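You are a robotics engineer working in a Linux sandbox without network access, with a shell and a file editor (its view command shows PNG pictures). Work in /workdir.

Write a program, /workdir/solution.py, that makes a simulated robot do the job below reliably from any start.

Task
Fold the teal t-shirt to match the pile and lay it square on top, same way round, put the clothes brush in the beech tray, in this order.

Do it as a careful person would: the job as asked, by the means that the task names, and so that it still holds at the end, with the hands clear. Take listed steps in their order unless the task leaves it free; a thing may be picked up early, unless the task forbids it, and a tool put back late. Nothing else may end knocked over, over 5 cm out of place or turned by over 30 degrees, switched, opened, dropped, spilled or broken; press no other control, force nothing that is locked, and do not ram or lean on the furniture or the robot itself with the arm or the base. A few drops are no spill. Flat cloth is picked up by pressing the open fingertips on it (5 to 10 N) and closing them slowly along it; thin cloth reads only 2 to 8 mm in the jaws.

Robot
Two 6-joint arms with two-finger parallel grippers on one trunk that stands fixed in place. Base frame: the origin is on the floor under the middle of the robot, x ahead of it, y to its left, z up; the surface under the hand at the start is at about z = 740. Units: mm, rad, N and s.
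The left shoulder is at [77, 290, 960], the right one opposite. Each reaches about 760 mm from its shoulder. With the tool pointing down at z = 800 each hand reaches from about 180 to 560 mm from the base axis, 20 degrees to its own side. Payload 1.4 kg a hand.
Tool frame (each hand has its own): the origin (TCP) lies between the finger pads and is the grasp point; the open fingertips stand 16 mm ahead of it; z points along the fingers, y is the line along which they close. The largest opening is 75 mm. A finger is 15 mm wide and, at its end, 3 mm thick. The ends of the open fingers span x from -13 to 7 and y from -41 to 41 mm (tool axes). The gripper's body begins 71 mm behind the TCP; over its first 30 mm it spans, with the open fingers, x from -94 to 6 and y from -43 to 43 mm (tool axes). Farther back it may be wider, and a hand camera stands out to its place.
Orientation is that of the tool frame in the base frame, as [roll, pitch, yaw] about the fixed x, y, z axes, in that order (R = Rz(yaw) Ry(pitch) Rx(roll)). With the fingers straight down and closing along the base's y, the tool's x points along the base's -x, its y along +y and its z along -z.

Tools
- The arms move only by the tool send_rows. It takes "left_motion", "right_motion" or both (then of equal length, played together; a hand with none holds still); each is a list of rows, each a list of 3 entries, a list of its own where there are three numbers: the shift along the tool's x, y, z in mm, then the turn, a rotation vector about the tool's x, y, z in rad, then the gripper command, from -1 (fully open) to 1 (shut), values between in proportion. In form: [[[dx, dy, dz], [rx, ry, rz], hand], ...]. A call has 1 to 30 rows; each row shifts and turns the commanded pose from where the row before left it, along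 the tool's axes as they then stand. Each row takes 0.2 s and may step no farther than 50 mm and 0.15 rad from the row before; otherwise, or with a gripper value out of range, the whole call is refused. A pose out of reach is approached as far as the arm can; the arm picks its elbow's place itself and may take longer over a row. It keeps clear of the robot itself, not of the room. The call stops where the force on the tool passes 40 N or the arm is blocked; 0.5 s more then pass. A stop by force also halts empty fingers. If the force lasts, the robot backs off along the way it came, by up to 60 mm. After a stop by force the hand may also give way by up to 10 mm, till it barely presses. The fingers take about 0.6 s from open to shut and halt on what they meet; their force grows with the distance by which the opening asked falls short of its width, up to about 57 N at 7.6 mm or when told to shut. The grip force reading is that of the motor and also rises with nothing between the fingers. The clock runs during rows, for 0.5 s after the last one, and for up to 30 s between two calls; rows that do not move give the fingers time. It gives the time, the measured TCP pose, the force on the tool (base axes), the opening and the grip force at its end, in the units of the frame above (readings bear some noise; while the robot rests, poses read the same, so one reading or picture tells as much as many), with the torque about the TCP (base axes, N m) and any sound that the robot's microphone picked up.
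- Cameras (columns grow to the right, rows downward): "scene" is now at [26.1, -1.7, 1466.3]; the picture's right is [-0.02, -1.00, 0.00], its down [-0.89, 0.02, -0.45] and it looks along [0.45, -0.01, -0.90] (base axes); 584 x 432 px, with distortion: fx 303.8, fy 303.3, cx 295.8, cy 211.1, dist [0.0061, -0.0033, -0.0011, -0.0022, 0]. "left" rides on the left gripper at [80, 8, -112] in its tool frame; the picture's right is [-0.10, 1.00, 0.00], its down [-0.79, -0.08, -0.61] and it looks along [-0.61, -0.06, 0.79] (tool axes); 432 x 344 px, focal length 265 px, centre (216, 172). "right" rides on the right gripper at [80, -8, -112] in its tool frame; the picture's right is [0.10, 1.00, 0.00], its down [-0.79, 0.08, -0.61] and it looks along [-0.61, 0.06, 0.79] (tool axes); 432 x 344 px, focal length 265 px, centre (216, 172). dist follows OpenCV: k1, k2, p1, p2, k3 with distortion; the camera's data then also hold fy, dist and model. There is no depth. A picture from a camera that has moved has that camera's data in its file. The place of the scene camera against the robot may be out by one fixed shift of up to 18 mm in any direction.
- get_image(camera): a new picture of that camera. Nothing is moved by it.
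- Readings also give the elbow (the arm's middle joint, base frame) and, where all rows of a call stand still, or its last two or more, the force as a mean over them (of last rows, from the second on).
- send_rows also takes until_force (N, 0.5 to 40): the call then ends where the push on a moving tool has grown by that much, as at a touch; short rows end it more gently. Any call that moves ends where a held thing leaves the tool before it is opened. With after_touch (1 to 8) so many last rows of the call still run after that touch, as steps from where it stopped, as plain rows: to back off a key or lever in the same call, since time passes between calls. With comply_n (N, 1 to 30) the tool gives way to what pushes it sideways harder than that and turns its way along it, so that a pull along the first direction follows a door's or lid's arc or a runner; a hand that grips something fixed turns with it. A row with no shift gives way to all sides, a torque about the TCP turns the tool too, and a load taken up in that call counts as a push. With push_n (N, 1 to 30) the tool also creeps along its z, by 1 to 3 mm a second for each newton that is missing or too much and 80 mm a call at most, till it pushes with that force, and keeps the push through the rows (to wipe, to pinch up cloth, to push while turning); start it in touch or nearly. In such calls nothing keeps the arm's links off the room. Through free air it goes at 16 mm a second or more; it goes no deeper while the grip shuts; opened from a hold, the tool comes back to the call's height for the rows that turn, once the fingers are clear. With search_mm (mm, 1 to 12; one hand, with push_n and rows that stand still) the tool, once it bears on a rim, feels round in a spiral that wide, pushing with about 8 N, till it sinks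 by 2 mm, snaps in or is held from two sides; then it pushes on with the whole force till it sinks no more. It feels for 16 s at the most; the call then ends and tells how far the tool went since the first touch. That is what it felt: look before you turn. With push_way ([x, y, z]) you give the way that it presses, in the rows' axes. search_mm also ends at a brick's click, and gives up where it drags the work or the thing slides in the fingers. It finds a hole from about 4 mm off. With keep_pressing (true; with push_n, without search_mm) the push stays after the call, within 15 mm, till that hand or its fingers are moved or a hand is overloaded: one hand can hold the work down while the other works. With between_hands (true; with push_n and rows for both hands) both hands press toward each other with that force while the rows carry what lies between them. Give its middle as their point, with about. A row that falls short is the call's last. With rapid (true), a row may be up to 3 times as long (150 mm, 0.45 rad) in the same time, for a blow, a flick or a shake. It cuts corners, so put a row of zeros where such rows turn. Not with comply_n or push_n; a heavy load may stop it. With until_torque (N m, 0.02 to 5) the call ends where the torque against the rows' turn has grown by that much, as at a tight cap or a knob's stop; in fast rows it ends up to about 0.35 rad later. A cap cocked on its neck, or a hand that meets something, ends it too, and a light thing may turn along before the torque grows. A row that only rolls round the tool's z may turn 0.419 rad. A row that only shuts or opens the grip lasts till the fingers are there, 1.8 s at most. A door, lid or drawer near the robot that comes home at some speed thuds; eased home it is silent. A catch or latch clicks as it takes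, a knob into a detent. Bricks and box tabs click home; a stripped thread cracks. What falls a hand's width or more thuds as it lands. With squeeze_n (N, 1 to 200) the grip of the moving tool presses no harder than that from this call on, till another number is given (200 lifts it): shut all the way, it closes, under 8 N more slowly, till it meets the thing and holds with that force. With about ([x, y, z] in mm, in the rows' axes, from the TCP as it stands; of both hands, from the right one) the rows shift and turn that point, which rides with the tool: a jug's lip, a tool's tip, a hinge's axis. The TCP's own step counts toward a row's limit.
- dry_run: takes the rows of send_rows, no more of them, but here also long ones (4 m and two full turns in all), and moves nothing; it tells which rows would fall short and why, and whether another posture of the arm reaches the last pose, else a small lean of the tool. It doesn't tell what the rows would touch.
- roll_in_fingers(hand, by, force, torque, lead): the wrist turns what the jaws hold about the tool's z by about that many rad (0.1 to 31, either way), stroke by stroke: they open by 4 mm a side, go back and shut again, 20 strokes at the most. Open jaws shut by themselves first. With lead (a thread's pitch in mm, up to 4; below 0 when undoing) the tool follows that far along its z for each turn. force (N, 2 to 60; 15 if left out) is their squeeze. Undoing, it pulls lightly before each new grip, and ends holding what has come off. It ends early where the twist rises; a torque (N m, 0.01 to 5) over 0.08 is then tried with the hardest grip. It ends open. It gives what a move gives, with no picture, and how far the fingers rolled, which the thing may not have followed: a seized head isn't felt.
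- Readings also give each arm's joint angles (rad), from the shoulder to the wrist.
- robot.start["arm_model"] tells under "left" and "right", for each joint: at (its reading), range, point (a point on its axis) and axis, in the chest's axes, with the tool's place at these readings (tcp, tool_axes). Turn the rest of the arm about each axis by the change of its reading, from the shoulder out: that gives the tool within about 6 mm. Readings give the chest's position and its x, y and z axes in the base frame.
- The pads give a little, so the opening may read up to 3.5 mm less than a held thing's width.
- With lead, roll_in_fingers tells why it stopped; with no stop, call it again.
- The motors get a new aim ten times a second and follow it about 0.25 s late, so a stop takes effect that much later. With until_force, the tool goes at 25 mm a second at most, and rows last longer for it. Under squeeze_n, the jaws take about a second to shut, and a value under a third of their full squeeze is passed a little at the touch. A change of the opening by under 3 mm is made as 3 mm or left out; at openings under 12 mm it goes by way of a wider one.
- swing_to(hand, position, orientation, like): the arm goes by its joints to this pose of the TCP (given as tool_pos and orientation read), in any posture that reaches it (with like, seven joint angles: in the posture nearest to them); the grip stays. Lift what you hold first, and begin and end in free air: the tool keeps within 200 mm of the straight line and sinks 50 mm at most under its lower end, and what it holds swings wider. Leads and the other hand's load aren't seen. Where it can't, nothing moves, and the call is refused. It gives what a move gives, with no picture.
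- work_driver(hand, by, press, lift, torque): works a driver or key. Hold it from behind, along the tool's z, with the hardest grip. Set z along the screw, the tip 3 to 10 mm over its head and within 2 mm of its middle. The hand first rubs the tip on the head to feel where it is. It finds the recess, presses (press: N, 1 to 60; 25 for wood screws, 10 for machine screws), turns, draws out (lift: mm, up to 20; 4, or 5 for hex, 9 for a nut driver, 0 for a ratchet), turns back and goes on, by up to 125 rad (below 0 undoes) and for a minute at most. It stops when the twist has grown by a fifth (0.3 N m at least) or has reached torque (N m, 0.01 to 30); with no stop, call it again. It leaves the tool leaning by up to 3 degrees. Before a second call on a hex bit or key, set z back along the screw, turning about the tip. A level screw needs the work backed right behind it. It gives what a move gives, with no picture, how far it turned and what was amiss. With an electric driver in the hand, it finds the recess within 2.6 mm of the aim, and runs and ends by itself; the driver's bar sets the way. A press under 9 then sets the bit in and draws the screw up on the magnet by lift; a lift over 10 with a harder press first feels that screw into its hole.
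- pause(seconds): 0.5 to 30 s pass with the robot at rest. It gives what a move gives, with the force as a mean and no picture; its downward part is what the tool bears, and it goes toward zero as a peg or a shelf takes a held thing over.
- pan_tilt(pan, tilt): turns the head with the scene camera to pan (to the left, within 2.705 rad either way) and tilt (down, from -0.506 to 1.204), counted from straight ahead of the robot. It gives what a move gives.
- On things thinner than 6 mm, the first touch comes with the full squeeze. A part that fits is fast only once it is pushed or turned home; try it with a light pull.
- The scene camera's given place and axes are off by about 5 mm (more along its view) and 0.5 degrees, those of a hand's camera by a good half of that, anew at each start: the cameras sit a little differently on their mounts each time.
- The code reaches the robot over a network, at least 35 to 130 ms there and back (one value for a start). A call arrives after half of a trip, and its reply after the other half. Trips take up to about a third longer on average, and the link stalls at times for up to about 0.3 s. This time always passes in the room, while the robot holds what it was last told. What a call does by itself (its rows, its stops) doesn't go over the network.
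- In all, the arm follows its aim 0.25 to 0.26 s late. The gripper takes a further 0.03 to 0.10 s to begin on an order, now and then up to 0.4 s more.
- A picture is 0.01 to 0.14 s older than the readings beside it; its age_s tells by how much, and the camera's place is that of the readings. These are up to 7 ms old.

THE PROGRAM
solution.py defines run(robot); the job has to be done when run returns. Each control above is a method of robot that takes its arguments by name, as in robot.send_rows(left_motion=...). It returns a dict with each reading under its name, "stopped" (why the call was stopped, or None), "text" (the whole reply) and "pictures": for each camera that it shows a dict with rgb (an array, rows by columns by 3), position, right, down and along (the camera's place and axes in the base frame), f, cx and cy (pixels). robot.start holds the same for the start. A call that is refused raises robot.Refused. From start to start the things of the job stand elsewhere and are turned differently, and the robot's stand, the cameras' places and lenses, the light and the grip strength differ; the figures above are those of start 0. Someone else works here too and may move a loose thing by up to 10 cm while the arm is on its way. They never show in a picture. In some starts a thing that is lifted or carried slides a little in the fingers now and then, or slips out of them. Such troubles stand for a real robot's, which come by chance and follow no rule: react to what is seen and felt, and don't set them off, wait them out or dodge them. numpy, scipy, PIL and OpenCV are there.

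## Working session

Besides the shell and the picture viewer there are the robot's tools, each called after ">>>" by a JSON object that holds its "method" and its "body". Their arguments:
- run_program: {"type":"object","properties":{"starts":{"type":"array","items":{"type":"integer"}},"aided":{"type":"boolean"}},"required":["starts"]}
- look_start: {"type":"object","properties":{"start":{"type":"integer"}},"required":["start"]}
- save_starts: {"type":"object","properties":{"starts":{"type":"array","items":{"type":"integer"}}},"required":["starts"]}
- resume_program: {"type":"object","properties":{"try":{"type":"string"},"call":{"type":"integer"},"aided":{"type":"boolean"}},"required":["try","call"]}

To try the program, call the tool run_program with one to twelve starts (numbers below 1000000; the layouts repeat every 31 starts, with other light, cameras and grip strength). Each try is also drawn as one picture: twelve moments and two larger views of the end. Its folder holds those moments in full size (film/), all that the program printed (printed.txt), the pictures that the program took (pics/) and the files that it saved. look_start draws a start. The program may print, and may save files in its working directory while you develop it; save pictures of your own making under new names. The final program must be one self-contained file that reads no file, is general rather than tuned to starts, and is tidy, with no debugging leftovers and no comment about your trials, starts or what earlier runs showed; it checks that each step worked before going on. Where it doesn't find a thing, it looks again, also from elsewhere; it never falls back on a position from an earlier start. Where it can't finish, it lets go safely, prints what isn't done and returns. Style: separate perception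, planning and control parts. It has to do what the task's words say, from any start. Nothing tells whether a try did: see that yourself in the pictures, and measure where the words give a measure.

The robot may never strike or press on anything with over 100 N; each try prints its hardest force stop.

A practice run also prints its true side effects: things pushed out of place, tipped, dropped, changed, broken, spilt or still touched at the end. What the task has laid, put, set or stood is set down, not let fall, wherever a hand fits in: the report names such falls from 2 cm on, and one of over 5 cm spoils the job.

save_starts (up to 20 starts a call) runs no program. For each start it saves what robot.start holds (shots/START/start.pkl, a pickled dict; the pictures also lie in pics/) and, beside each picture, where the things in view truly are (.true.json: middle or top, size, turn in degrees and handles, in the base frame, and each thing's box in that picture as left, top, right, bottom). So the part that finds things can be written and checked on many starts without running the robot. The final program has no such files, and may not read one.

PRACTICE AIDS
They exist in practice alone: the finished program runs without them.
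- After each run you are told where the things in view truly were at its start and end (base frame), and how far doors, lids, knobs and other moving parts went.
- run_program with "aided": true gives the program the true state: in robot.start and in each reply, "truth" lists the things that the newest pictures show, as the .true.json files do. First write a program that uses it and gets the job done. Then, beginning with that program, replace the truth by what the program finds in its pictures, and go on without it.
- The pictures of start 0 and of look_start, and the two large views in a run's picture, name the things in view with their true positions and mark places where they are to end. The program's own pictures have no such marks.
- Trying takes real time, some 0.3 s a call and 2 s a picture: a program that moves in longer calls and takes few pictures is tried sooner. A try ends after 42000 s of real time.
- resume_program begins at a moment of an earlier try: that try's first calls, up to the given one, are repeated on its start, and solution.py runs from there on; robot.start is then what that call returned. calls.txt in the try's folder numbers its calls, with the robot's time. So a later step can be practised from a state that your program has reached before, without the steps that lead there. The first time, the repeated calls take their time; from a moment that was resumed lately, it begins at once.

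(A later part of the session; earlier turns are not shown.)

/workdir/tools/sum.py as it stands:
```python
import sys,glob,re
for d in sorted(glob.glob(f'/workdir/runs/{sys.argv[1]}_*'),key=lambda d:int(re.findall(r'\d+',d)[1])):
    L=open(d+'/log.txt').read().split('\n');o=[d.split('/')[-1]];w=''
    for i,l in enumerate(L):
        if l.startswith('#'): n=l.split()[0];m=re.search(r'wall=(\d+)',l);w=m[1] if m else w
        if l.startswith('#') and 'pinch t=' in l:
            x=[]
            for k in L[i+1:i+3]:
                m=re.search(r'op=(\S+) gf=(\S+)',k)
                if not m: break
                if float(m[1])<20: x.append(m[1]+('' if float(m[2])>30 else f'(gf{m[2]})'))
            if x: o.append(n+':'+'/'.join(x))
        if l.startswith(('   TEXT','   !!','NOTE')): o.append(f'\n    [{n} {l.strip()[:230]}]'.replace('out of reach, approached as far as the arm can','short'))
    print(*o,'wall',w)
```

>>> {"method": "run_program", "body": {"starts": [0,31,62,93,124,155,186,217], "aided": true}}

```text
start 0: the program ran to its end; ended at 124 s after 36 calls; force stops 0; side effects: none; picture: runs/017_start0/film.png
truly, at the start (base frame, mm): teal t-shirt middle [384.0, 37.0, 747.0], its own corners (two of the hem, then the upper outer ends) [[220.0, 198.0, 742.0], [202.0, -86.0, 742.0], [418.0, -202.0, 743.0], [496.0, 262.0, 743.0]], the middle of its top edge [573.0, 9.0, 746.0], 67% lying open; clothes brush middle [303.0, 333.0, 756.0], turned 114.0 degrees; tee tray top [519.0, -367.0, 745.0], turned -95.0 degrees; folded teal t-shirt middle [306.0, -395.0, 771.0], turned -91.0 degrees; folded teal t-shirt middle [303.0, -392.0, 750.0], turned -93.0 degrees
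truly, at the end (base frame, mm): teal t-shirt middle [303.0, -339.0, 788.0], its own corners (two of the hem, then the upper outer ends) [[331.0, -174.0, 757.0], [428.0, -236.0, 754.0], [310.0, -453.0, 782.0], [251.0, -289.0, 800.0]], the middle of its top edge [413.0, -415.0, 783.0], 34% lying open; clothes brush middle [261.0, 558.0, 756.0], turned 114.0 degrees; tee tray top [519.0, -367.0, 745.0], turned -95.0 degrees; folded teal t-shirt middle [306.0, -395.0, 771.0], turned -91.0 degrees; folded teal t-shirt middle [303.0, -392.0, 750.0], turned -93.0 degrees; wheel knob middle [420.0, 530.0, 749.0], turned -90.0 degrees; yellow slider middle [422.0, 602.0, 757.0], turned -102.0 degrees; beech tray middle [519.0, -367.0, 752.0], turned -95.0 degrees; red slider middle [422.0, 685.0, 757.0], turned -82.0 degrees; blue slider middle [422.0, 768.0, 757.0], turned -85.0 degrees; treat wheel middle [520.0, 730.0, 749.0], turned -90.0 degrees

start 31: the program ran to its end; ended at 123 s after 37 calls; force stops 1, the hardest at 40 N; side effects: none; picture: runs/017_start31/film.png
truly, at the start (base frame, mm): teal t-shirt middle [384.0, 37.0, 747.0], its own corners (two of the hem, then the upper outer ends) [[220.0, 198.0, 742.0], [202.0, -86.0, 742.0], [418.0, -202.0, 743.0], [496.0, 262.0, 743.0]], the middle of its top edge [573.0, 9.0, 746.0], 67% lying open; clothes brush middle [303.0, 333.0, 756.0], turned 114.0 degrees; tee tray top [519.0, -367.0, 745.0], turned -95.0 degrees; folded teal t-shirt middle [306.0, -395.0, 771.0], turned -91.0 degrees; folded teal t-shirt middle [303.0, -392.0, 750.0], turned -93.0 degrees; beech tray middle [519.0, -367.0, 752.0], turned -95.0 degrees
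truly, at the end (base frame, mm): teal t-shirt middle [306.0, -349.0, 785.0], its own corners (two of the hem, then the upper outer ends) [[312.0, -171.0, 767.0], [447.0, -255.0, 749.0], [241.0, -516.0, 741.0], [235.0, -253.0, 767.0]], the middle of its top edge [419.0, -400.0, 783.0], 39% lying open; clothes brush middle [260.0, 560.0, 756.0], turned 114.0 degrees; tee tray top [519.0, -367.0, 745.0], turned -95.0 degrees; folded teal t-shirt middle [306.0, -395.0, 771.0], turned -91.0 degrees; folded teal t-shirt middle [303.0, -392.0, 750.0], turned -93.0 degrees; wheel knob middle [420.0, 530.0, 749.0], turned -90.0 degrees; yellow slider middle [422.0, 602.0, 757.0], turned -102.0 degrees; beech tray middle [519.0, -367.0, 752.0], turned -95.0 degrees; red slider middle [422.0, 685.0, 757.0], turned -82.0 degrees; blue slider middle [422.0, 768.0, 757.0], turned -85.0 degrees; treat wheel middle [520.0, 730.0, 749.0], turned -90.0 degrees

start 62: the program ran to its end; ended at 122 s after 37 calls; force stops 0; side effects: none; picture: runs/017_start62/film.png
truly, at the start (base frame, mm): teal t-shirt middle [384.0, 37.0, 747.0], its own corners (two of the hem, then the upper outer ends) [[220.0, 198.0, 742.0], [202.0, -86.0, 742.0], [418.0, -202.0, 743.0], [496.0, 262.0, 743.0]], the middle of its top edge [573.0, 9.0, 746.0], 67% lying open; clothes brush middle [303.0, 333.0, 756.0], turned 114.0 degrees; tee tray top [519.0, -367.0, 745.0], turned -95.0 degrees; folded teal t-shirt middle [306.0, -395.0, 771.0], turned -91.0 degrees; folded teal t-shirt middle [303.0, -392.0, 750.0], turned -93.0 degrees; beech tray middle [519.0, -367.0, 752.0], turned -95.0 degrees; wheel knob middle [420.0, 530.0, 749.0], turned -90.0 degrees
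truly, at the end (base frame, mm): teal t-shirt middle [301.0, -353.0, 785.0], its own corners (two of the hem, then the upper outer ends) [[307.0, -176.0, 750.0], [414.0, -253.0, 749.0], [247.0, -514.0, 741.0], [264.0, -318.0, 789.0]], the middle of its top edge [425.0, -422.0, 783.0], 39% lying open; clothes brush middle [260.0, 560.0, 756.0], turned 114.0 degrees; tee tray top [519.0, -367.0, 745.0], turned -95.0 degrees; folded teal t-shirt middle [306.0, -395.0, 771.0], turned -91.0 degrees; folded teal t-shirt middle [303.0, -392.0, 750.0], turned -93.0 degrees; wheel knob middle [420.0, 530.0, 749.0], turned -90.0 degrees; yellow slider middle [422.0, 602.0, 757.0], turned -102.0 degrees; beech tray middle [519.0, -367.0, 752.0], turned -95.0 degrees; red slider middle [422.0, 685.0, 757.0], turned -82.0 degrees; blue slider middle [422.0, 768.0, 757.0], turned -85.0 degrees; treat wheel middle [520.0, 730.0, 749.0], turned -90.0 degrees

start 93: the program ran to its end; ended at 67 s after 19 calls; force stops 0; side effects: cat tee is still touched; picture: runs/017_start93/film.png
truly, at the start (base frame, mm): teal t-shirt middle [384.0, 37.0, 747.0], its own corners (two of the hem, then the upper outer ends) [[220.0, 198.0, 742.0], [202.0, -86.0, 742.0], [418.0, -202.0, 743.0], [496.0, 262.0, 743.0]], the middle of its top edge [573.0, 9.0, 746.0], 67% lying open; clothes brush middle [303.0, 333.0, 756.0], turned 114.0 degrees; tee tray top [519.0, -367.0, 745.0], turned -95.0 degrees; folded teal t-shirt middle [306.0, -395.0, 771.0], turned -91.0 degrees; folded teal t-shirt middle [303.0, -392.0, 750.0], turned -93.0 degrees; beech tray middle [519.0, -367.0, 752.0], turned -95.0 degrees
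truly, at the end (base frame, mm): teal t-shirt middle [457.0, 187.0, 747.0], its own corners (two of the hem, then the upper outer ends) [[362.0, -39.0, 746.0], [490.0, -67.0, 742.0], [415.0, 316.0, 741.0], [526.0, 309.0, 745.0]], the middle of its top edge [499.0, 394.0, 742.0], 54% lying open; clothes brush middle [259.0, 558.0, 756.0], turned 114.0 degrees; tee tray top [519.0, -367.0, 745.0], turned -95.0 degrees

start 124: the program ran to its end; ended at 127 s after 37 calls; force stops 1, the hardest at 40 N; side effects: none; picture: runs/017_start124/film.png
truly, at the start (base frame, mm): teal t-shirt middle [384.0, 37.0, 747.0], its own corners (two of the hem, then the upper outer ends) [[220.0, 198.0, 742.0], [202.0, -86.0, 742.0], [418.0, -202.0, 743.0], [496.0, 262.0, 743.0]], the middle of its top edge [573.0, 9.0, 746.0], 67% lying open; clothes brush middle [303.0, 333.0, 756.0], turned 114.0 degrees; tee tray top [519.0, -367.0, 745.0], turned -95.0 degrees; folded teal t-shirt middle [306.0, -395.0, 771.0], turned -91.0 degrees; folded teal t-shirt middle [303.0, -392.0, 750.0], turned -93.0 degrees; beech tray middle [519.0, -367.0, 752.0], turned -95.0 degrees; wheel knob middle [420.0, 530.0, 749.0], turned -90.0 degrees
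truly, at the end (base frame, mm): teal t-shirt middle [312.0, -333.0, 784.0], its own corners (two of the hem, then the upper outer ends) [[347.0, -158.0, 750.0], [420.0, -213.0, 747.0], [278.0, -448.0, 782.0], [268.0, -359.0, 806.0]], the middle of its top edge [417.0, -418.0, 783.0], 36% lying open; clothes brush middle [257.0, 558.0, 756.0], turned 114.0 degrees; tee tray top [519.0, -367.0, 745.0], turned -95.0 degrees; folded teal t-shirt middle [306.0, -395.0, 771.0], turned -91.0 degrees; folded teal t-shirt middle [303.0, -392.0, 750.0], turned -93.0 degrees; wheel knob middle [420.0, 530.0, 749.0], turned -90.0 degrees; yellow slider middle [422.0, 602.0, 757.0], turned -102.0 degrees; beech tray middle [519.0, -367.0, 752.0], turned -95.0 degrees; red slider middle [422.0, 685.0, 757.0], turned -82.0 degrees; blue slider middle [422.0, 768.0, 757.0], turned -85.0 degrees; treat wheel middle [520.0, 730.0, 749.0], turned -90.0 degrees

start 155: the program ran to its end; ended at 124 s after 36 calls; force stops 0; side effects: none; picture: runs/017_start155/film.png
truly, at the start (base frame, mm): teal t-shirt middle [384.0, 37.0, 747.0], its own corners (two of the hem, then the upper outer ends) [[220.0, 198.0, 742.0], [202.0, -86.0, 742.0], [418.0, -202.0, 743.0], [496.0, 262.0, 743.0]], the middle of its top edge [573.0, 9.0, 746.0], 67% lying open; clothes brush middle [303.0, 333.0, 756.0], turned 114.0 degrees; tee tray top [519.0, -367.0, 745.0], turned -95.0 degrees; folded teal t-shirt middle [306.0, -395.0, 771.0], turned -91.0 degrees; folded teal t-shirt middle [303.0, -392.0, 750.0], turned -93.0 degrees; beech tray middle [519.0, -367.0, 752.0], turned -95.0 degrees
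truly, at the end (base frame, mm): teal t-shirt middle [408.0, -167.0, 755.0], its own corners (two of the hem, then the upper outer ends) [[337.0, -154.0, 750.0], [470.0, -169.0, 768.0], [360.0, -94.0, 741.0], [457.0, -114.0, 745.0]], the middle of its top edge [443.0, -37.0, 742.0], 29% lying open; clothes brush middle [260.0, 559.0, 756.0], turned 114.0 degrees; tee tray top [519.0, -368.0, 745.0], turned -95.0 degrees; folded teal t-shirt middle [305.0, -395.0, 771.0], turned -91.0 degrees; folded teal t-shirt middle [303.0, -392.0, 750.0], turned -93.0 degrees; wheel knob middle [420.0, 530.0, 749.0], turned -90.0 degrees; yellow slider middle [422.0, 602.0, 757.0], turned -102.0 degrees; beech tray middle [519.0, -368.0, 752.0], turned -95.0 degrees; red slider middle [422.0, 685.0, 757.0], turned -82.0 degrees; blue slider middle [422.0, 768.0, 757.0], turned -85.0 degrees; treat wheel middle [520.0, 730.0, 749.0], turned -90.0 degrees

start 186: the program ran to its end; ended at 129 s after 38 calls; force stops 1, the hardest at 48 N; side effects: none; picture: runs/017_start186/film.png
truly, at the start (base frame, mm): teal t-shirt middle [384.0, 37.0, 747.0], its own corners (two of the hem, then the upper outer ends) [[220.0, 198.0, 742.0], [202.0, -86.0, 742.0], [418.0, -202.0, 743.0], [496.0, 262.0, 743.0]], the middle of its top edge [573.0, 9.0, 746.0], 67% lying open; clothes brush middle [303.0, 333.0, 756.0], turned 114.0 degrees; tee tray top [519.0, -367.0, 745.0], turned -95.0 degrees; folded teal t-shirt middle [306.0, -395.0, 771.0], turned -91.0 degrees; folded teal t-shirt middle [303.0, -392.0, 750.0], turned -93.0 degrees; beech tray middle [519.0, -367.0, 752.0], turned -95.0 degrees; wheel knob middle [420.0, 530.0, 749.0], turned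 -90.0 degrees
truly, at the end (base frame, mm): teal t-shirt middle [305.0, -340.0, 784.0], its own corners (two of the hem, then the upper outer ends) [[324.0, -175.0, 750.0], [410.0, -254.0, 751.0], [294.0, -427.0, 796.0], [263.0, -329.0, 796.0]], the middle of its top edge [427.0, -410.0, 784.0], 35% lying open; clothes brush middle [261.0, 559.0, 756.0], turned 114.0 degrees; tee tray top [519.0, -369.0, 745.0], turned -95.0 degrees; folded teal t-shirt middle [306.0, -395.0, 771.0], turned -91.0 degrees; folded teal t-shirt middle [303.0, -392.0, 750.0], turned -93.0 degrees; wheel knob middle [420.0, 530.0, 749.0], turned -90.0 degrees; yellow slider middle [422.0, 602.0, 757.0], turned -102.0 degrees; beech tray middle [519.0, -369.0, 752.0], turned -95.0 degrees; red slider middle [422.0, 685.0, 757.0], turned -82.0 degrees; blue slider middle [422.0, 768.0, 757.0], turned -85.0 degrees; treat wheel middle [520.0, 730.0, 749.0], turned -90.0 degrees

start 217: the program crashed; ended at 115 s after 34 calls; force stops 1, the hardest at 67 N; side effects: cat tee is still touched; picture: runs/017_start217/film.png
truly, at the start (base frame, mm): teal t-shirt middle [384.0, 37.0, 747.0], its own corners (two of the hem, then the upper outer ends) [[220.0, 198.0, 742.0], [202.0, -86.0, 742.0], [418.0, -202.0, 743.0], [496.0, 262.0, 743.0]], the middle of its top edge [573.0, 9.0, 746.0], 67% lying open; clothes brush middle [303.0, 333.0, 756.0], turned 114.0 degrees; tee tray top [519.0, -367.0, 745.0], turned -95.0 degrees; folded teal t-shirt middle [306.0, -395.0, 771.0], turned -91.0 degrees; folded teal t-shirt middle [303.0, -392.0, 750.0], turned -93.0 degrees; beech tray middle [519.0, -367.0, 752.0], turned -95.0 degrees
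truly, at the end (base frame, mm): teal t-shirt middle [413.0, -191.0, 803.0], its own corners (two of the hem, then the upper outer ends) [[350.0, -88.0, 747.0], [458.0, -130.0, 757.0], [503.0, -169.0, 846.0], [426.0, -180.0, 765.0]], the middle of its top edge [483.0, -158.0, 906.0], 21% lying open; clothes brush middle [258.0, 560.0, 756.0], turned 114.0 degrees; tee tray top [519.0, -367.0, 745.0], turned -95.0 degrees; beech tray middle [519.0, -367.0, 752.0], turned -95.0 degrees; folded teal t-shirt middle [306.0, -395.0, 771.0], turned -91.0 degrees; folded teal t-shirt middle [303.0, -392.0, 750.0], turned -93.0 degrees
Traceback (most recent call last):
  File "solution.py", line 511, in run
    carry(c, 80, [30, 42][v // 2 % 2], [12, 35][v // 4])
    ~~~~~^^^^^^^^^^^^^^^^^^^^^^^^^^^^^^^^^^^^^^^^^^^^^^^
  File "solution.py", line 493, in carry
    c.move(K(*m, 775, th, t=tilt / 2, pace=10), *curve(K, [(*m, 775, th), (*(m - 50 * u), 890, th), (*(m - 130 * u), 1000, th - 10), (px + 30, py + 170, 1035, 35), (px - 75, py, 1030, 0)], 20))
    ~~~~~~^^^^^^^^^^^^^^^^^^^^^^^^^^^^^^^^^^^^^^^^^^^^^^^^^^^^^^^^^^^^^^^^^^^^^^^^^^^^^^^^^^^^^^^^^^^^^^^^^^^^^^^^^^^^^^^^^^^^^^^^^^^^^^^^^^^^^^^^^^^^^^^^^^^^^^^^^^^^^^^^^^^^^^^^^^^^^^^^^^^^^^^
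  File "solution.py", line 229, in move
    if not self.send(part):
           ~~~~~~~~~^^^^^^
  File "solution.py", line 318, in _send
    ok = old(self, poses)
  File "solution.py", line 271, in send
    self.reply = self.robot.send_rows(squeeze_n=self.squeeze, **motion)
                 ~~~~~~~~~~~~~~~~~~~~^^^^^^^^^^^^^^^^^^^^^^^^^^^^^^^^^^
Refused: row 1 steps farther than a row can; nothing moved
```

```bash
cd /workdir && python3 tools/sum.py 017 | grep -v strain | cut -c1-200 | head -120; python3 tools/raw.py 017 cuff:250,620,-260,160,755 packet:250,600,-330,30,760 end:150,500,-560,-140,790 -w 240
```

```text
017_start0 #6:3.1 #9:2.7 #17:3.7/1.7 #23:2.0/2.0 
    [#29 NOTE grips 2.0 1.7] wall 935
017_start31 #6:3.0 #9:2.7 #17:3.5/1.9 #23:2.7/2.7 
    [#29 TEXT ['stops so far: 1, the hardest at 40 N', 'stopped in row 12 (left hand): the force on the tool passed its limit at 40 N (the readings are from after the stop); the commanded pose is now 
    [#30 TEXT ['stops so far: 1, the hardest at 40 N']] 
    [#30 NOTE grips 1.9 3.2] 
    [#31 TEXT ['stops so far: 1, the hardest at 40 N']] 
    [#32 TEXT ['stops so far: 1, the hardest at 40 N']] 
    [#34 TEXT ['stops so far: 1, the hardest at 40 N']] 
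    [#35 TEXT ['stops so far: 1, the hardest at 40 N']] 
    [#36 TEXT ['stops so far: 1, the hardest at 40 N']] wall 913
017_start62 #6:3.2 #9:2.9 #17:2.9/1.2 #24:1.7/1.7 
    [#30 NOTE grips 2.6 2.6] wall 969
017_start93 #6:3.2 #9:2.5 #17:0.0(gf4)/2.0 
    [#18 TEXT ['stopped in row 6 (left hand): the held thing left the tool; the commanded pose is now the measured one']] wall 430
017_start124 #6:3.1 #9:2.5 #17:3.6/2.5 #23:2.0/2.5 
    [#29 TEXT ['stops so far: 1, the hardest at 40 N', 'stopped in row 13 (left hand): the force on the tool passed its limit at 40 N (the readings are from after the stop); the commanded pose is now 
    [#30 TEXT ['stops so far: 1, the hardest at 40 N']] 
    [#30 NOTE grips 2.5 0.8] 
    [#31 TEXT ['stops so far: 1, the hardest at 40 N']] 
    [#32 TEXT ['stops so far: 1, the hardest at 40 N']] 
    [#34 TEXT ['stops so far: 1, the hardest at 40 N']] 
    [#35 TEXT ['stops so far: 1, the hardest at 40 N']] 
    [#36 TEXT ['stops so far: 1, the hardest at 40 N']] wall 912
017_start155 #6:3.0 #9:2.7 #17:4.2/1.8 #23:2.1/2.1 
    [#29 NOTE grips 0.0 0.0] 
017_start186 #6:3.0 #9:2.6 #17:3.7/1.1 #24:3.7/1.9 
    [#30 TEXT ['stops so far: 1, the hardest at 48 N', 'stopped in row 13 (left hand): the force on the tool passed its limit at 48 N (the readings are from after the stop); the commanded pose is now 
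    [#31 TEXT ['stops so far: 1, the hardest at 48 N']] 
    [#31 NOTE grips 2.2 4.4] 
    [#32 TEXT ['stops so far: 1, the hardest at 48 N']] 
    [#33 TEXT ['stops so far: 1, the hardest at 48 N']] 
    [#35 TEXT ['stops so far: 1, the hardest at 48 N']] 
    [#36 TEXT ['stops so far: 1, the hardest at 48 N']] 
    [#37 TEXT ['stops so far: 1, the hardest at 48 N']] wall 982
017_start217 #6:3.1 #9:2.7 #17:3.1/2.7 #24:2.0/2.6 
    [#30 TEXT ['stops so far: 1, the hardest at 67 N', 'stopped in row 13 (left hand): the force on the tool passed its limit at 67 N (the readings are from after the stop); the commanded pose is now 
    [#31 TEXT ['stops so far: 1, the hardest at 67 N']] 
    [#31 NOTE grips 0.0 3.9] 
    [#32 TEXT ['left hand short: row 18 (row 18: the arm would meet the other arm; short by 11.0 mm and 0.017 rad)', 'stops so far: 1, the hardest at 67 N']] 
    [#33 TEXT ['left hand short: row 2 (row 2: the arm would meet the other arm; short by 11.0 mm and 0.052 rad)', 'stops so far: 1, the hardest at 67 N']] wall 833
```

View /workdir/v/a.png

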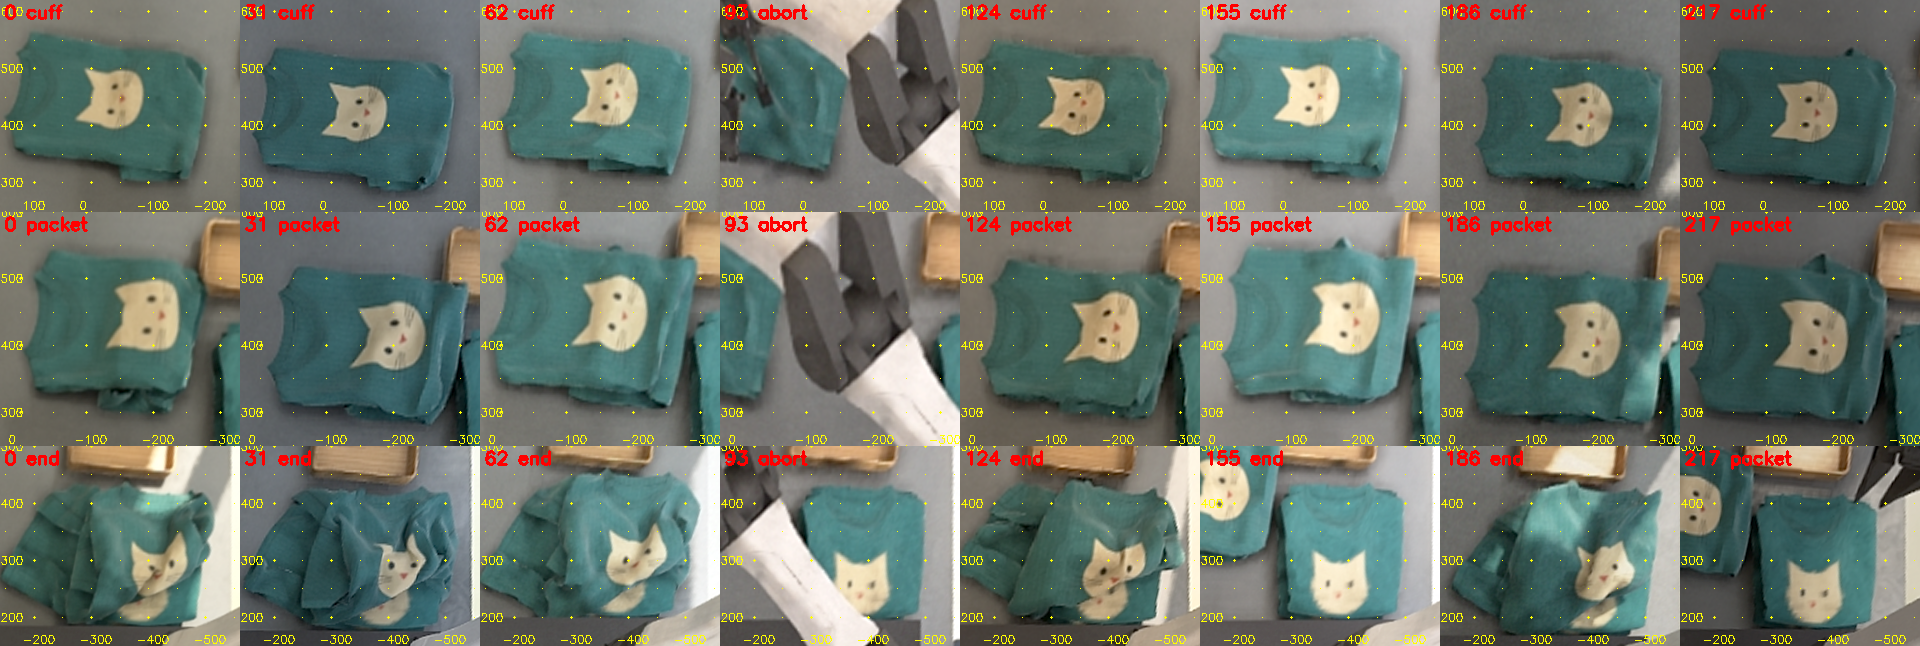

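```bash
cd /workdir && cat src/a_head.py src/c_kin.py src/e_ctl.py
```

```text
"""Folds the teal t-shirt, lays it on the pile, then puts the clothes brush in the tray.

Lengths are in mm and angles in degrees, in the robot's base frame, unless a name says otherwise.
"""
import math
from dataclasses import dataclass, field

import cv2
import numpy as np
from scipy.optimize import least_squares
from scipy.spatial.transform import Rotation

HANDS = ("left", "right")
SIDE = {"left": 1.0, "right": -1.0}
UP = np.array([0.0, 0.0, 1.0])
TABLE_Z = 740.0


class Trouble(Exception):
    """A step has not worked."""


def norm(v):
    return float(np.linalg.norm(v))


def unit(v):
    return np.asarray(v, float) / max(norm(v), 1e-9)


def way(angle):
    """The level unit vector of a heading."""
    return np.array([math.cos(math.radians(angle)), math.sin(math.radians(angle))])


def heading(v):
    return math.degrees(math.atan2(v[1], v[0]))


def wrap(angle, period=360.0):
    return (angle + period / 2) % period - period / 2


def at(xy, z):
    return np.array([xy[0], xy[1], z], float)


def turn(rotvec):
    return cv2.Rodrigues(np.asarray(rotvec, float))[0]


def rotvec_of(axes):
    return Rotation.from_matrix(axes).as_rotvec()


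# ---------------------------------------------------------------------------------------------
# Planning: the arms' geometry
# ---------------------------------------------------------------------------------------------

FINGERTIP = np.array([-3.0, 0.0, 16.0])
WRIST = np.array([-44.0, 0.0, -166.3])
UPPER_ARM, FOREARM, WRIST_LINK, SHOULDER_Z = 264.0, 252.2, 74.0, 960.0
JOINT_GIVE = np.array([1.0, 1.0, 0.6, 5.0, 4.6, 4.6]) / 80e3  # rad per N mm
PLATE_CORNER = np.array([152.0, 402.0, 908.0])  # the plate that carries the arms: x, |y|, z
# Spheres round a hand, in tool axes (x, y, z, radius): camera, body, wrist.
HAND_HULL = np.array([[90, 0, -125, 24], [0, 40, -77, 7], [0, -40, -77, 7], [-92, 41, -78, 8], [-92, -41, -78, 8],
                      [-72, 0, -92, 24], [35, 0, -115, 16], [-44, 0, -125, 36], [-44, 0, -178, 40]], float)


def arm_base(hand):
    return np.array([60.0, 300.0 * SIDE[hand]])


def tool_axes(yaw=0.0, lean=0.0, toward=None):
    """Fingers down, closing square to the heading yaw, their tips leaning toward a heading (yaw if left out)."""
    upright = turn(UP * math.radians(yaw)) @ np.diag([-1.0, 1.0, -1.0])
    hinge = at(way((yaw if toward is None else toward) - 90), 0)
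    return turn(hinge * math.radians(lean)) @ upright


class Arm:
    """An arm's posture for a given place of its fingertips and given tool axes (joint angles in rad)."""

    def __init__(self, hand, tip, axes):
        self.tip, self.axes = tip, axes
        self.tcp = tip - axes @ FINGERTIP
        self.wrist = self.tcp + axes @ WRIST
        self.base = at(arm_base(hand), SHOULDER_Z)
        ahead = at(unit((self.wrist - self.base)[:2]), 0)
        self.hinge = np.array([-ahead[1], ahead[0], 0.0])
        pitch = math.atan2(axes[:, 2] @ ahead, axes[2, 2]) % (2 * math.pi)
        self.cuff = self.wrist - WRIST_LINK * (ahead * math.sin(pitch) + UP * math.cos(pitch))
        self.shoulder = self.base + 20.0 * ahead
        span = self.cuff - self.shoulder
        self.stretch = norm(span)
        bend = math.acos(min(1, max(-1, (self.stretch ** 2 - UPPER_ARM ** 2 - FOREARM ** 2) / (2 * UPPER_ARM * FOREARM))))
        self.lift = math.atan2(span @ ahead, span[2]) - math.atan2(FOREARM * math.sin(bend), UPPER_ARM + FOREARM * math.cos(bend))
        self.bend = bend + 0.24
        self.nod = pitch - self.lift - self.bend
        self.sway = math.asin(min(1, max(-1, axes[:, 2] @ self.hinge)))
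        unrolled = ahead * math.cos(pitch) - UP * math.sin(pitch)
        self.roll = math.atan2(-unrolled @ axes[:, 1], unrolled @ axes[:, 0])
        self.elbow = self.shoulder + UPPER_ARM * (ahead * math.sin(self.lift) + UP * math.cos(self.lift))
        self.wrist_motor = self.wrist - 66.0 * unrolled
        self.hull = self.tcp + HAND_HULL[:, :3] @ axes.T

    def strain(self, floor=TABLE_Z):
        """By how much each joint limit, and the room to the floor and to the robot's plate, is overstepped."""
        joints = [(self.stretch - 510) / 150, self.lift - 2.0, self.bend - 2.85, abs(self.nod) - 1.48,
                  abs(self.sway) - 1.3, abs(self.roll) - 2.0]
        beyond = self.hull.copy()
        beyond[:, 1] = np.abs(beyond[:, 1])
        beyond -= PLATE_CORNER
        to_plate = np.linalg.norm(np.maximum(beyond, 0), axis=1) + np.minimum(beyond.max(1), 0)
        radii = HAND_HULL[:, 3]
        return np.maximum(np.concatenate([joints, (floor + 5 + radii - self.hull[:, 2]) / 120, (radii + 22 - to_plate) / 120]), 0)

    def spheres(self):
        links = [self.shoulder + t * (self.elbow - self.shoulder) for t in (0, 0.25, 0.5, 0.75)]
        links += [self.elbow + t * (self.cuff - self.elbow) for t in (0, 0.25, 0.5, 0.75, 1)]
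        fingers = [self.tcp, self.tcp + self.axes @ np.array([-16.0, 0.0, -32.0])]
        radii = [52, 52, 52, 52, 66, 34, 34, 34, 53, 37, 16, 30]
        return np.vstack([self.hull, links, self.wrist_motor, fingers]), np.concatenate([HAND_HULL[:, 3], radii])

    def gaps_to(self, other):
        (a, radii_a), (b, radii_b) = self.spheres(), other.spheres()
        return (np.linalg.norm(a[:, None] - b, axis=2) - radii_b).min(1) - radii_a

    def give(self, force):
        """The shift and turn by which the soft joints yield to a force on the fingertips."""
        pivots = np.array([self.base, self.shoulder, self.elbow, self.cuff, self.wrist, self.wrist])
        hinges = np.array([UP, self.hinge, self.hinge, self.hinge, unit(np.cross(self.hinge, self.wrist - self.cuff)), self.axes[:, 2]])
        levers = np.cross(hinges, self.tip - pivots)
        angles = JOINT_GIVE * (levers @ force)
        return angles @ levers, angles @ hinges


def settle(tips, wishes, free=None, floor=TABLE_Z, other=None, level=False):
    """The tool axes nearest to the wished ones that the arms can take up, and the strain that is left.

    Turning about the direction free costs less. other is the posture of an arm that holds still.
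    With level, a hand's two fingertips stay at the same height.
    """
    hands = list(tips)
    tips = {h: at(tips[h], max(tips[h][2], floor)) for h in hands}
    weight = np.eye(3) if free is None else np.eye(3) - 0.6 * np.outer(free, free)

    def strains(turns):
        arms = [Arm(h, tips[h], turn(r) @ wishes[h]) for h, r in zip(hands, turns.reshape(-1, 3))]
        parts = [arm.strain(floor) for arm in arms]
        parts += [[level * arm.axes[2, 1]] for arm in arms]
        arms += [other] if other else []
        if len(arms) == 2:
            parts.append(np.maximum(25 - arms[0].gaps_to(arms[1]), 0) / 200)
        return np.concatenate(parts)

    def costs(turns):
        return np.concatenate([(turns.reshape(-1, 3) @ weight).ravel(), 15 * strains(turns)])

    def lean_out(h):
        hinge = at(way(heading(tips[h][:2] - arm_base(h)) - 90), 0)
        return min((hinge * a for a in np.arange(-0.4, 1.9, 0.1)),
                   key=lambda r: math.hypot(norm(r), 15 * norm(Arm(h, tips[h], turn(r) @ wishes[h]).strain(floor))))

    turns = np.zeros(3 * len(hands))
    if np.abs(strains(turns)).max() > 0.01:
        first = np.concatenate([lean_out(h) for h in hands])
        turns = first + least_squares(lambda r: costs(first + r), turns, bounds=(-0.7, 0.7), x_scale=0.1, max_nfev=40, ftol=1e-3).x
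    return {h: turn(r) @ wishes[h] for h, r in zip(hands, turns.reshape(-1, 3))}, np.abs(strains(turns)).max()


@dataclass
class Stop:
    """A point on the hands' way: fingertip places, wished tool axes and openings, each by hand.

    What is left out stays as it was. The way there is made in steps of at most pace mm, in rows rows at least.
    """
    tips: dict
    axes: dict = field(default_factory=dict)
    opening: float = None
    pace: float = 30.0
    rows: int = 1
    free: np.ndarray = None
    floor: float = TABLE_Z
    press: float = 0.0


# ---------------------------------------------------------------------------------------------
# Control: moving the arms
# ---------------------------------------------------------------------------------------------

FULL_OPENING = 75.0


class Hands:
    """Plays ways on the robot and keeps track of what each hand was last told."""

    def __init__(self, robot):
        self.robot = robot
        self.reply = robot.start
        self.squeeze = 50.0
        self.told = {h: self.pose(h) for h in HANDS}
        self.aim = dict(self.told)
        self.jaws = {h: 0.0 if self.grip_force(h) > 5 else min(self.opening(h), FULL_OPENING) for h in HANDS}

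    def pose(self, hand):
        axes = Rotation.from_euler("xyz", self.reply[hand + "_orientation"]).as_matrix()
        return np.array(self.reply[hand + "_tool_pos"], float) + axes @ FINGERTIP, axes

    def tip(self, hand):
        return self.pose(hand)[0]

    def opening(self, hand):
        return self.reply[hand + "_opening"]

    def grip_force(self, hand):
        return self.reply[hand + "_grasp_force"]

    def move(self, *stops):
        """Takes the hands through the stops."""
        hands = [h for h in HANDS if any(h in stop.tips for stop in stops)]
        course = [{h: (*self.told[h], self.jaws[h]) for h in hands}]
        for stop in stops:
            course += self.leg(course[-1], stop)
        course = course[1:]
        size = math.ceil(len(course) / math.ceil(len(course) / 30))
        for first in range(0, len(course), size):
            part = course[first:first + size]
            if not self.send(part):
                self.catch_up(part[-1])

    def leg(self, start, stop):
        """The poses, row by row, that lead from start to a stop."""
        other = next((Arm(h, *self.aim[h]) for h in HANDS if h not in stop.tips), None)
        wishes = {h: stop.axes.get(h, self.aim[h][1]) for h in stop.tips}
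        axes, self.strain = settle(stop.tips, wishes, stop.free, stop.floor, other)
        end = dict(start)
        for h, tip in stop.tips.items():
            self.aim[h] = (np.array(tip, float), axes[h])
            shift, twist = Arm(h, *self.aim[h]).give(stop.press * UP)
            end[h] = (tip - shift, turn(-twist) @ axes[h], start[h][2] if stop.opening is None else stop.opening)
        poses = [start]
        for pose in self.between(start, end, stop.pace, stop.rows):
            if min(pose[h][0][2] for h in stop.tips) > stop.floor + 8:
                eased, _ = settle({h: pose[h][0] for h in stop.tips}, {h: pose[h][1] for h in stop.tips}, stop.free, stop.floor, other)
                pose.update({h: (pose[h][0], eased[h], pose[h][2]) for h in eased})
            poses += self.between(poses[-1], pose, 49, 1, 0.148)
        return poses[1:]

    @staticmethod
    def between(start, end, pace, rows, turn_pace=0.12):
        turns = {h: rotvec_of(start[h][1].T @ end[h][1]) for h in start}
        for h in start:
            travel = norm(end[h][0] - start[h][0]) + 17 * norm(turns[h])
            rows = max(rows, math.ceil(travel / pace), math.ceil(norm(turns[h]) / turn_pace))
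        return [{h: (start[h][0] + t * (end[h][0] - start[h][0]), start[h][1] @ turn(t * turns[h]),
                     start[h][2] + t * (end[h][2] - start[h][2])) for h in start} for t in np.arange(1, rows + 1) / rows]

    def send(self, poses):
        """One call of rows. Tells whether they were all played in full."""
        motion = {}
        for h in poses[0]:
            rows = []
            for tip, axes, jaws in (pose[h] for pose in poses):
                last_tip, last_axes = self.told[h]
                shift = last_axes.T @ (tip - axes @ FINGERTIP - last_tip) + FINGERTIP
                grip = float(np.clip(1 - 2 * jaws / FULL_OPENING, -1, 1))
                rows.append([shift.tolist(), rotvec_of(last_axes.T @ axes).tolist(), grip])
                self.told[h], self.jaws[h] = (tip, axes), jaws
            motion[h + "_motion"] = rows
        self.reply = self.robot.send_rows(squeeze_n=self.squeeze, **motion)
        short = [h for h in poses[0] if self.reply["stopped"] or h + " hand out of reach" in self.reply["text"]]
        for h in short:
            self.told[h] = self.pose(h)
        return not short

    def catch_up(self, pose):
        """After a call that fell short: goes on to its last pose if that is near, else gives up."""
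        here = {h: (*self.told[h], self.jaws[h]) for h in pose}
        if max(norm(here[h][0] - pose[h][0]) for h in pose) > 60:
            self.aim.update({h: self.pose(h) for h in pose})
            raise Trouble("an arm could not follow its way")
        self.send(self.between(here, pose, 12, 2))

    def pinch(self, places, axes, opening, top=TABLE_Z, clear=18.0, press=6.0):
        """Presses the open fingertips on the cloth at the places and closes them along it."""
        places = {h: places[h] + axes[h][:2, 0] * np.clip(30 * axes[h][2, 0], -7, 7) for h in places}

        def over(height, offsets=None):
            return {h: at(places[h] + (offsets[h] if offsets else 0), top + height) for h in places}

        self.move(Stop(over(clear + 45), axes, opening, pace=48), Stop(over(clear), axes, pace=18))
        trim = {h: np.clip(0.6 * (places[h] - self.tip(h)[:2]), -6, 6) for h in places}
        self.move(Stop(over(4, trim), axes, pace=6), Stop(over(3, trim), axes, pace=8, press=0.8 * press),
                  Stop(over(-1, trim), axes, 15, rows=math.ceil((opening - 15) / 6), press=press),
                  Stop(over(0, trim), axes, 0, press=press), Stop(over(3, trim), axes, rows=3, press=0.8 * press))
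```

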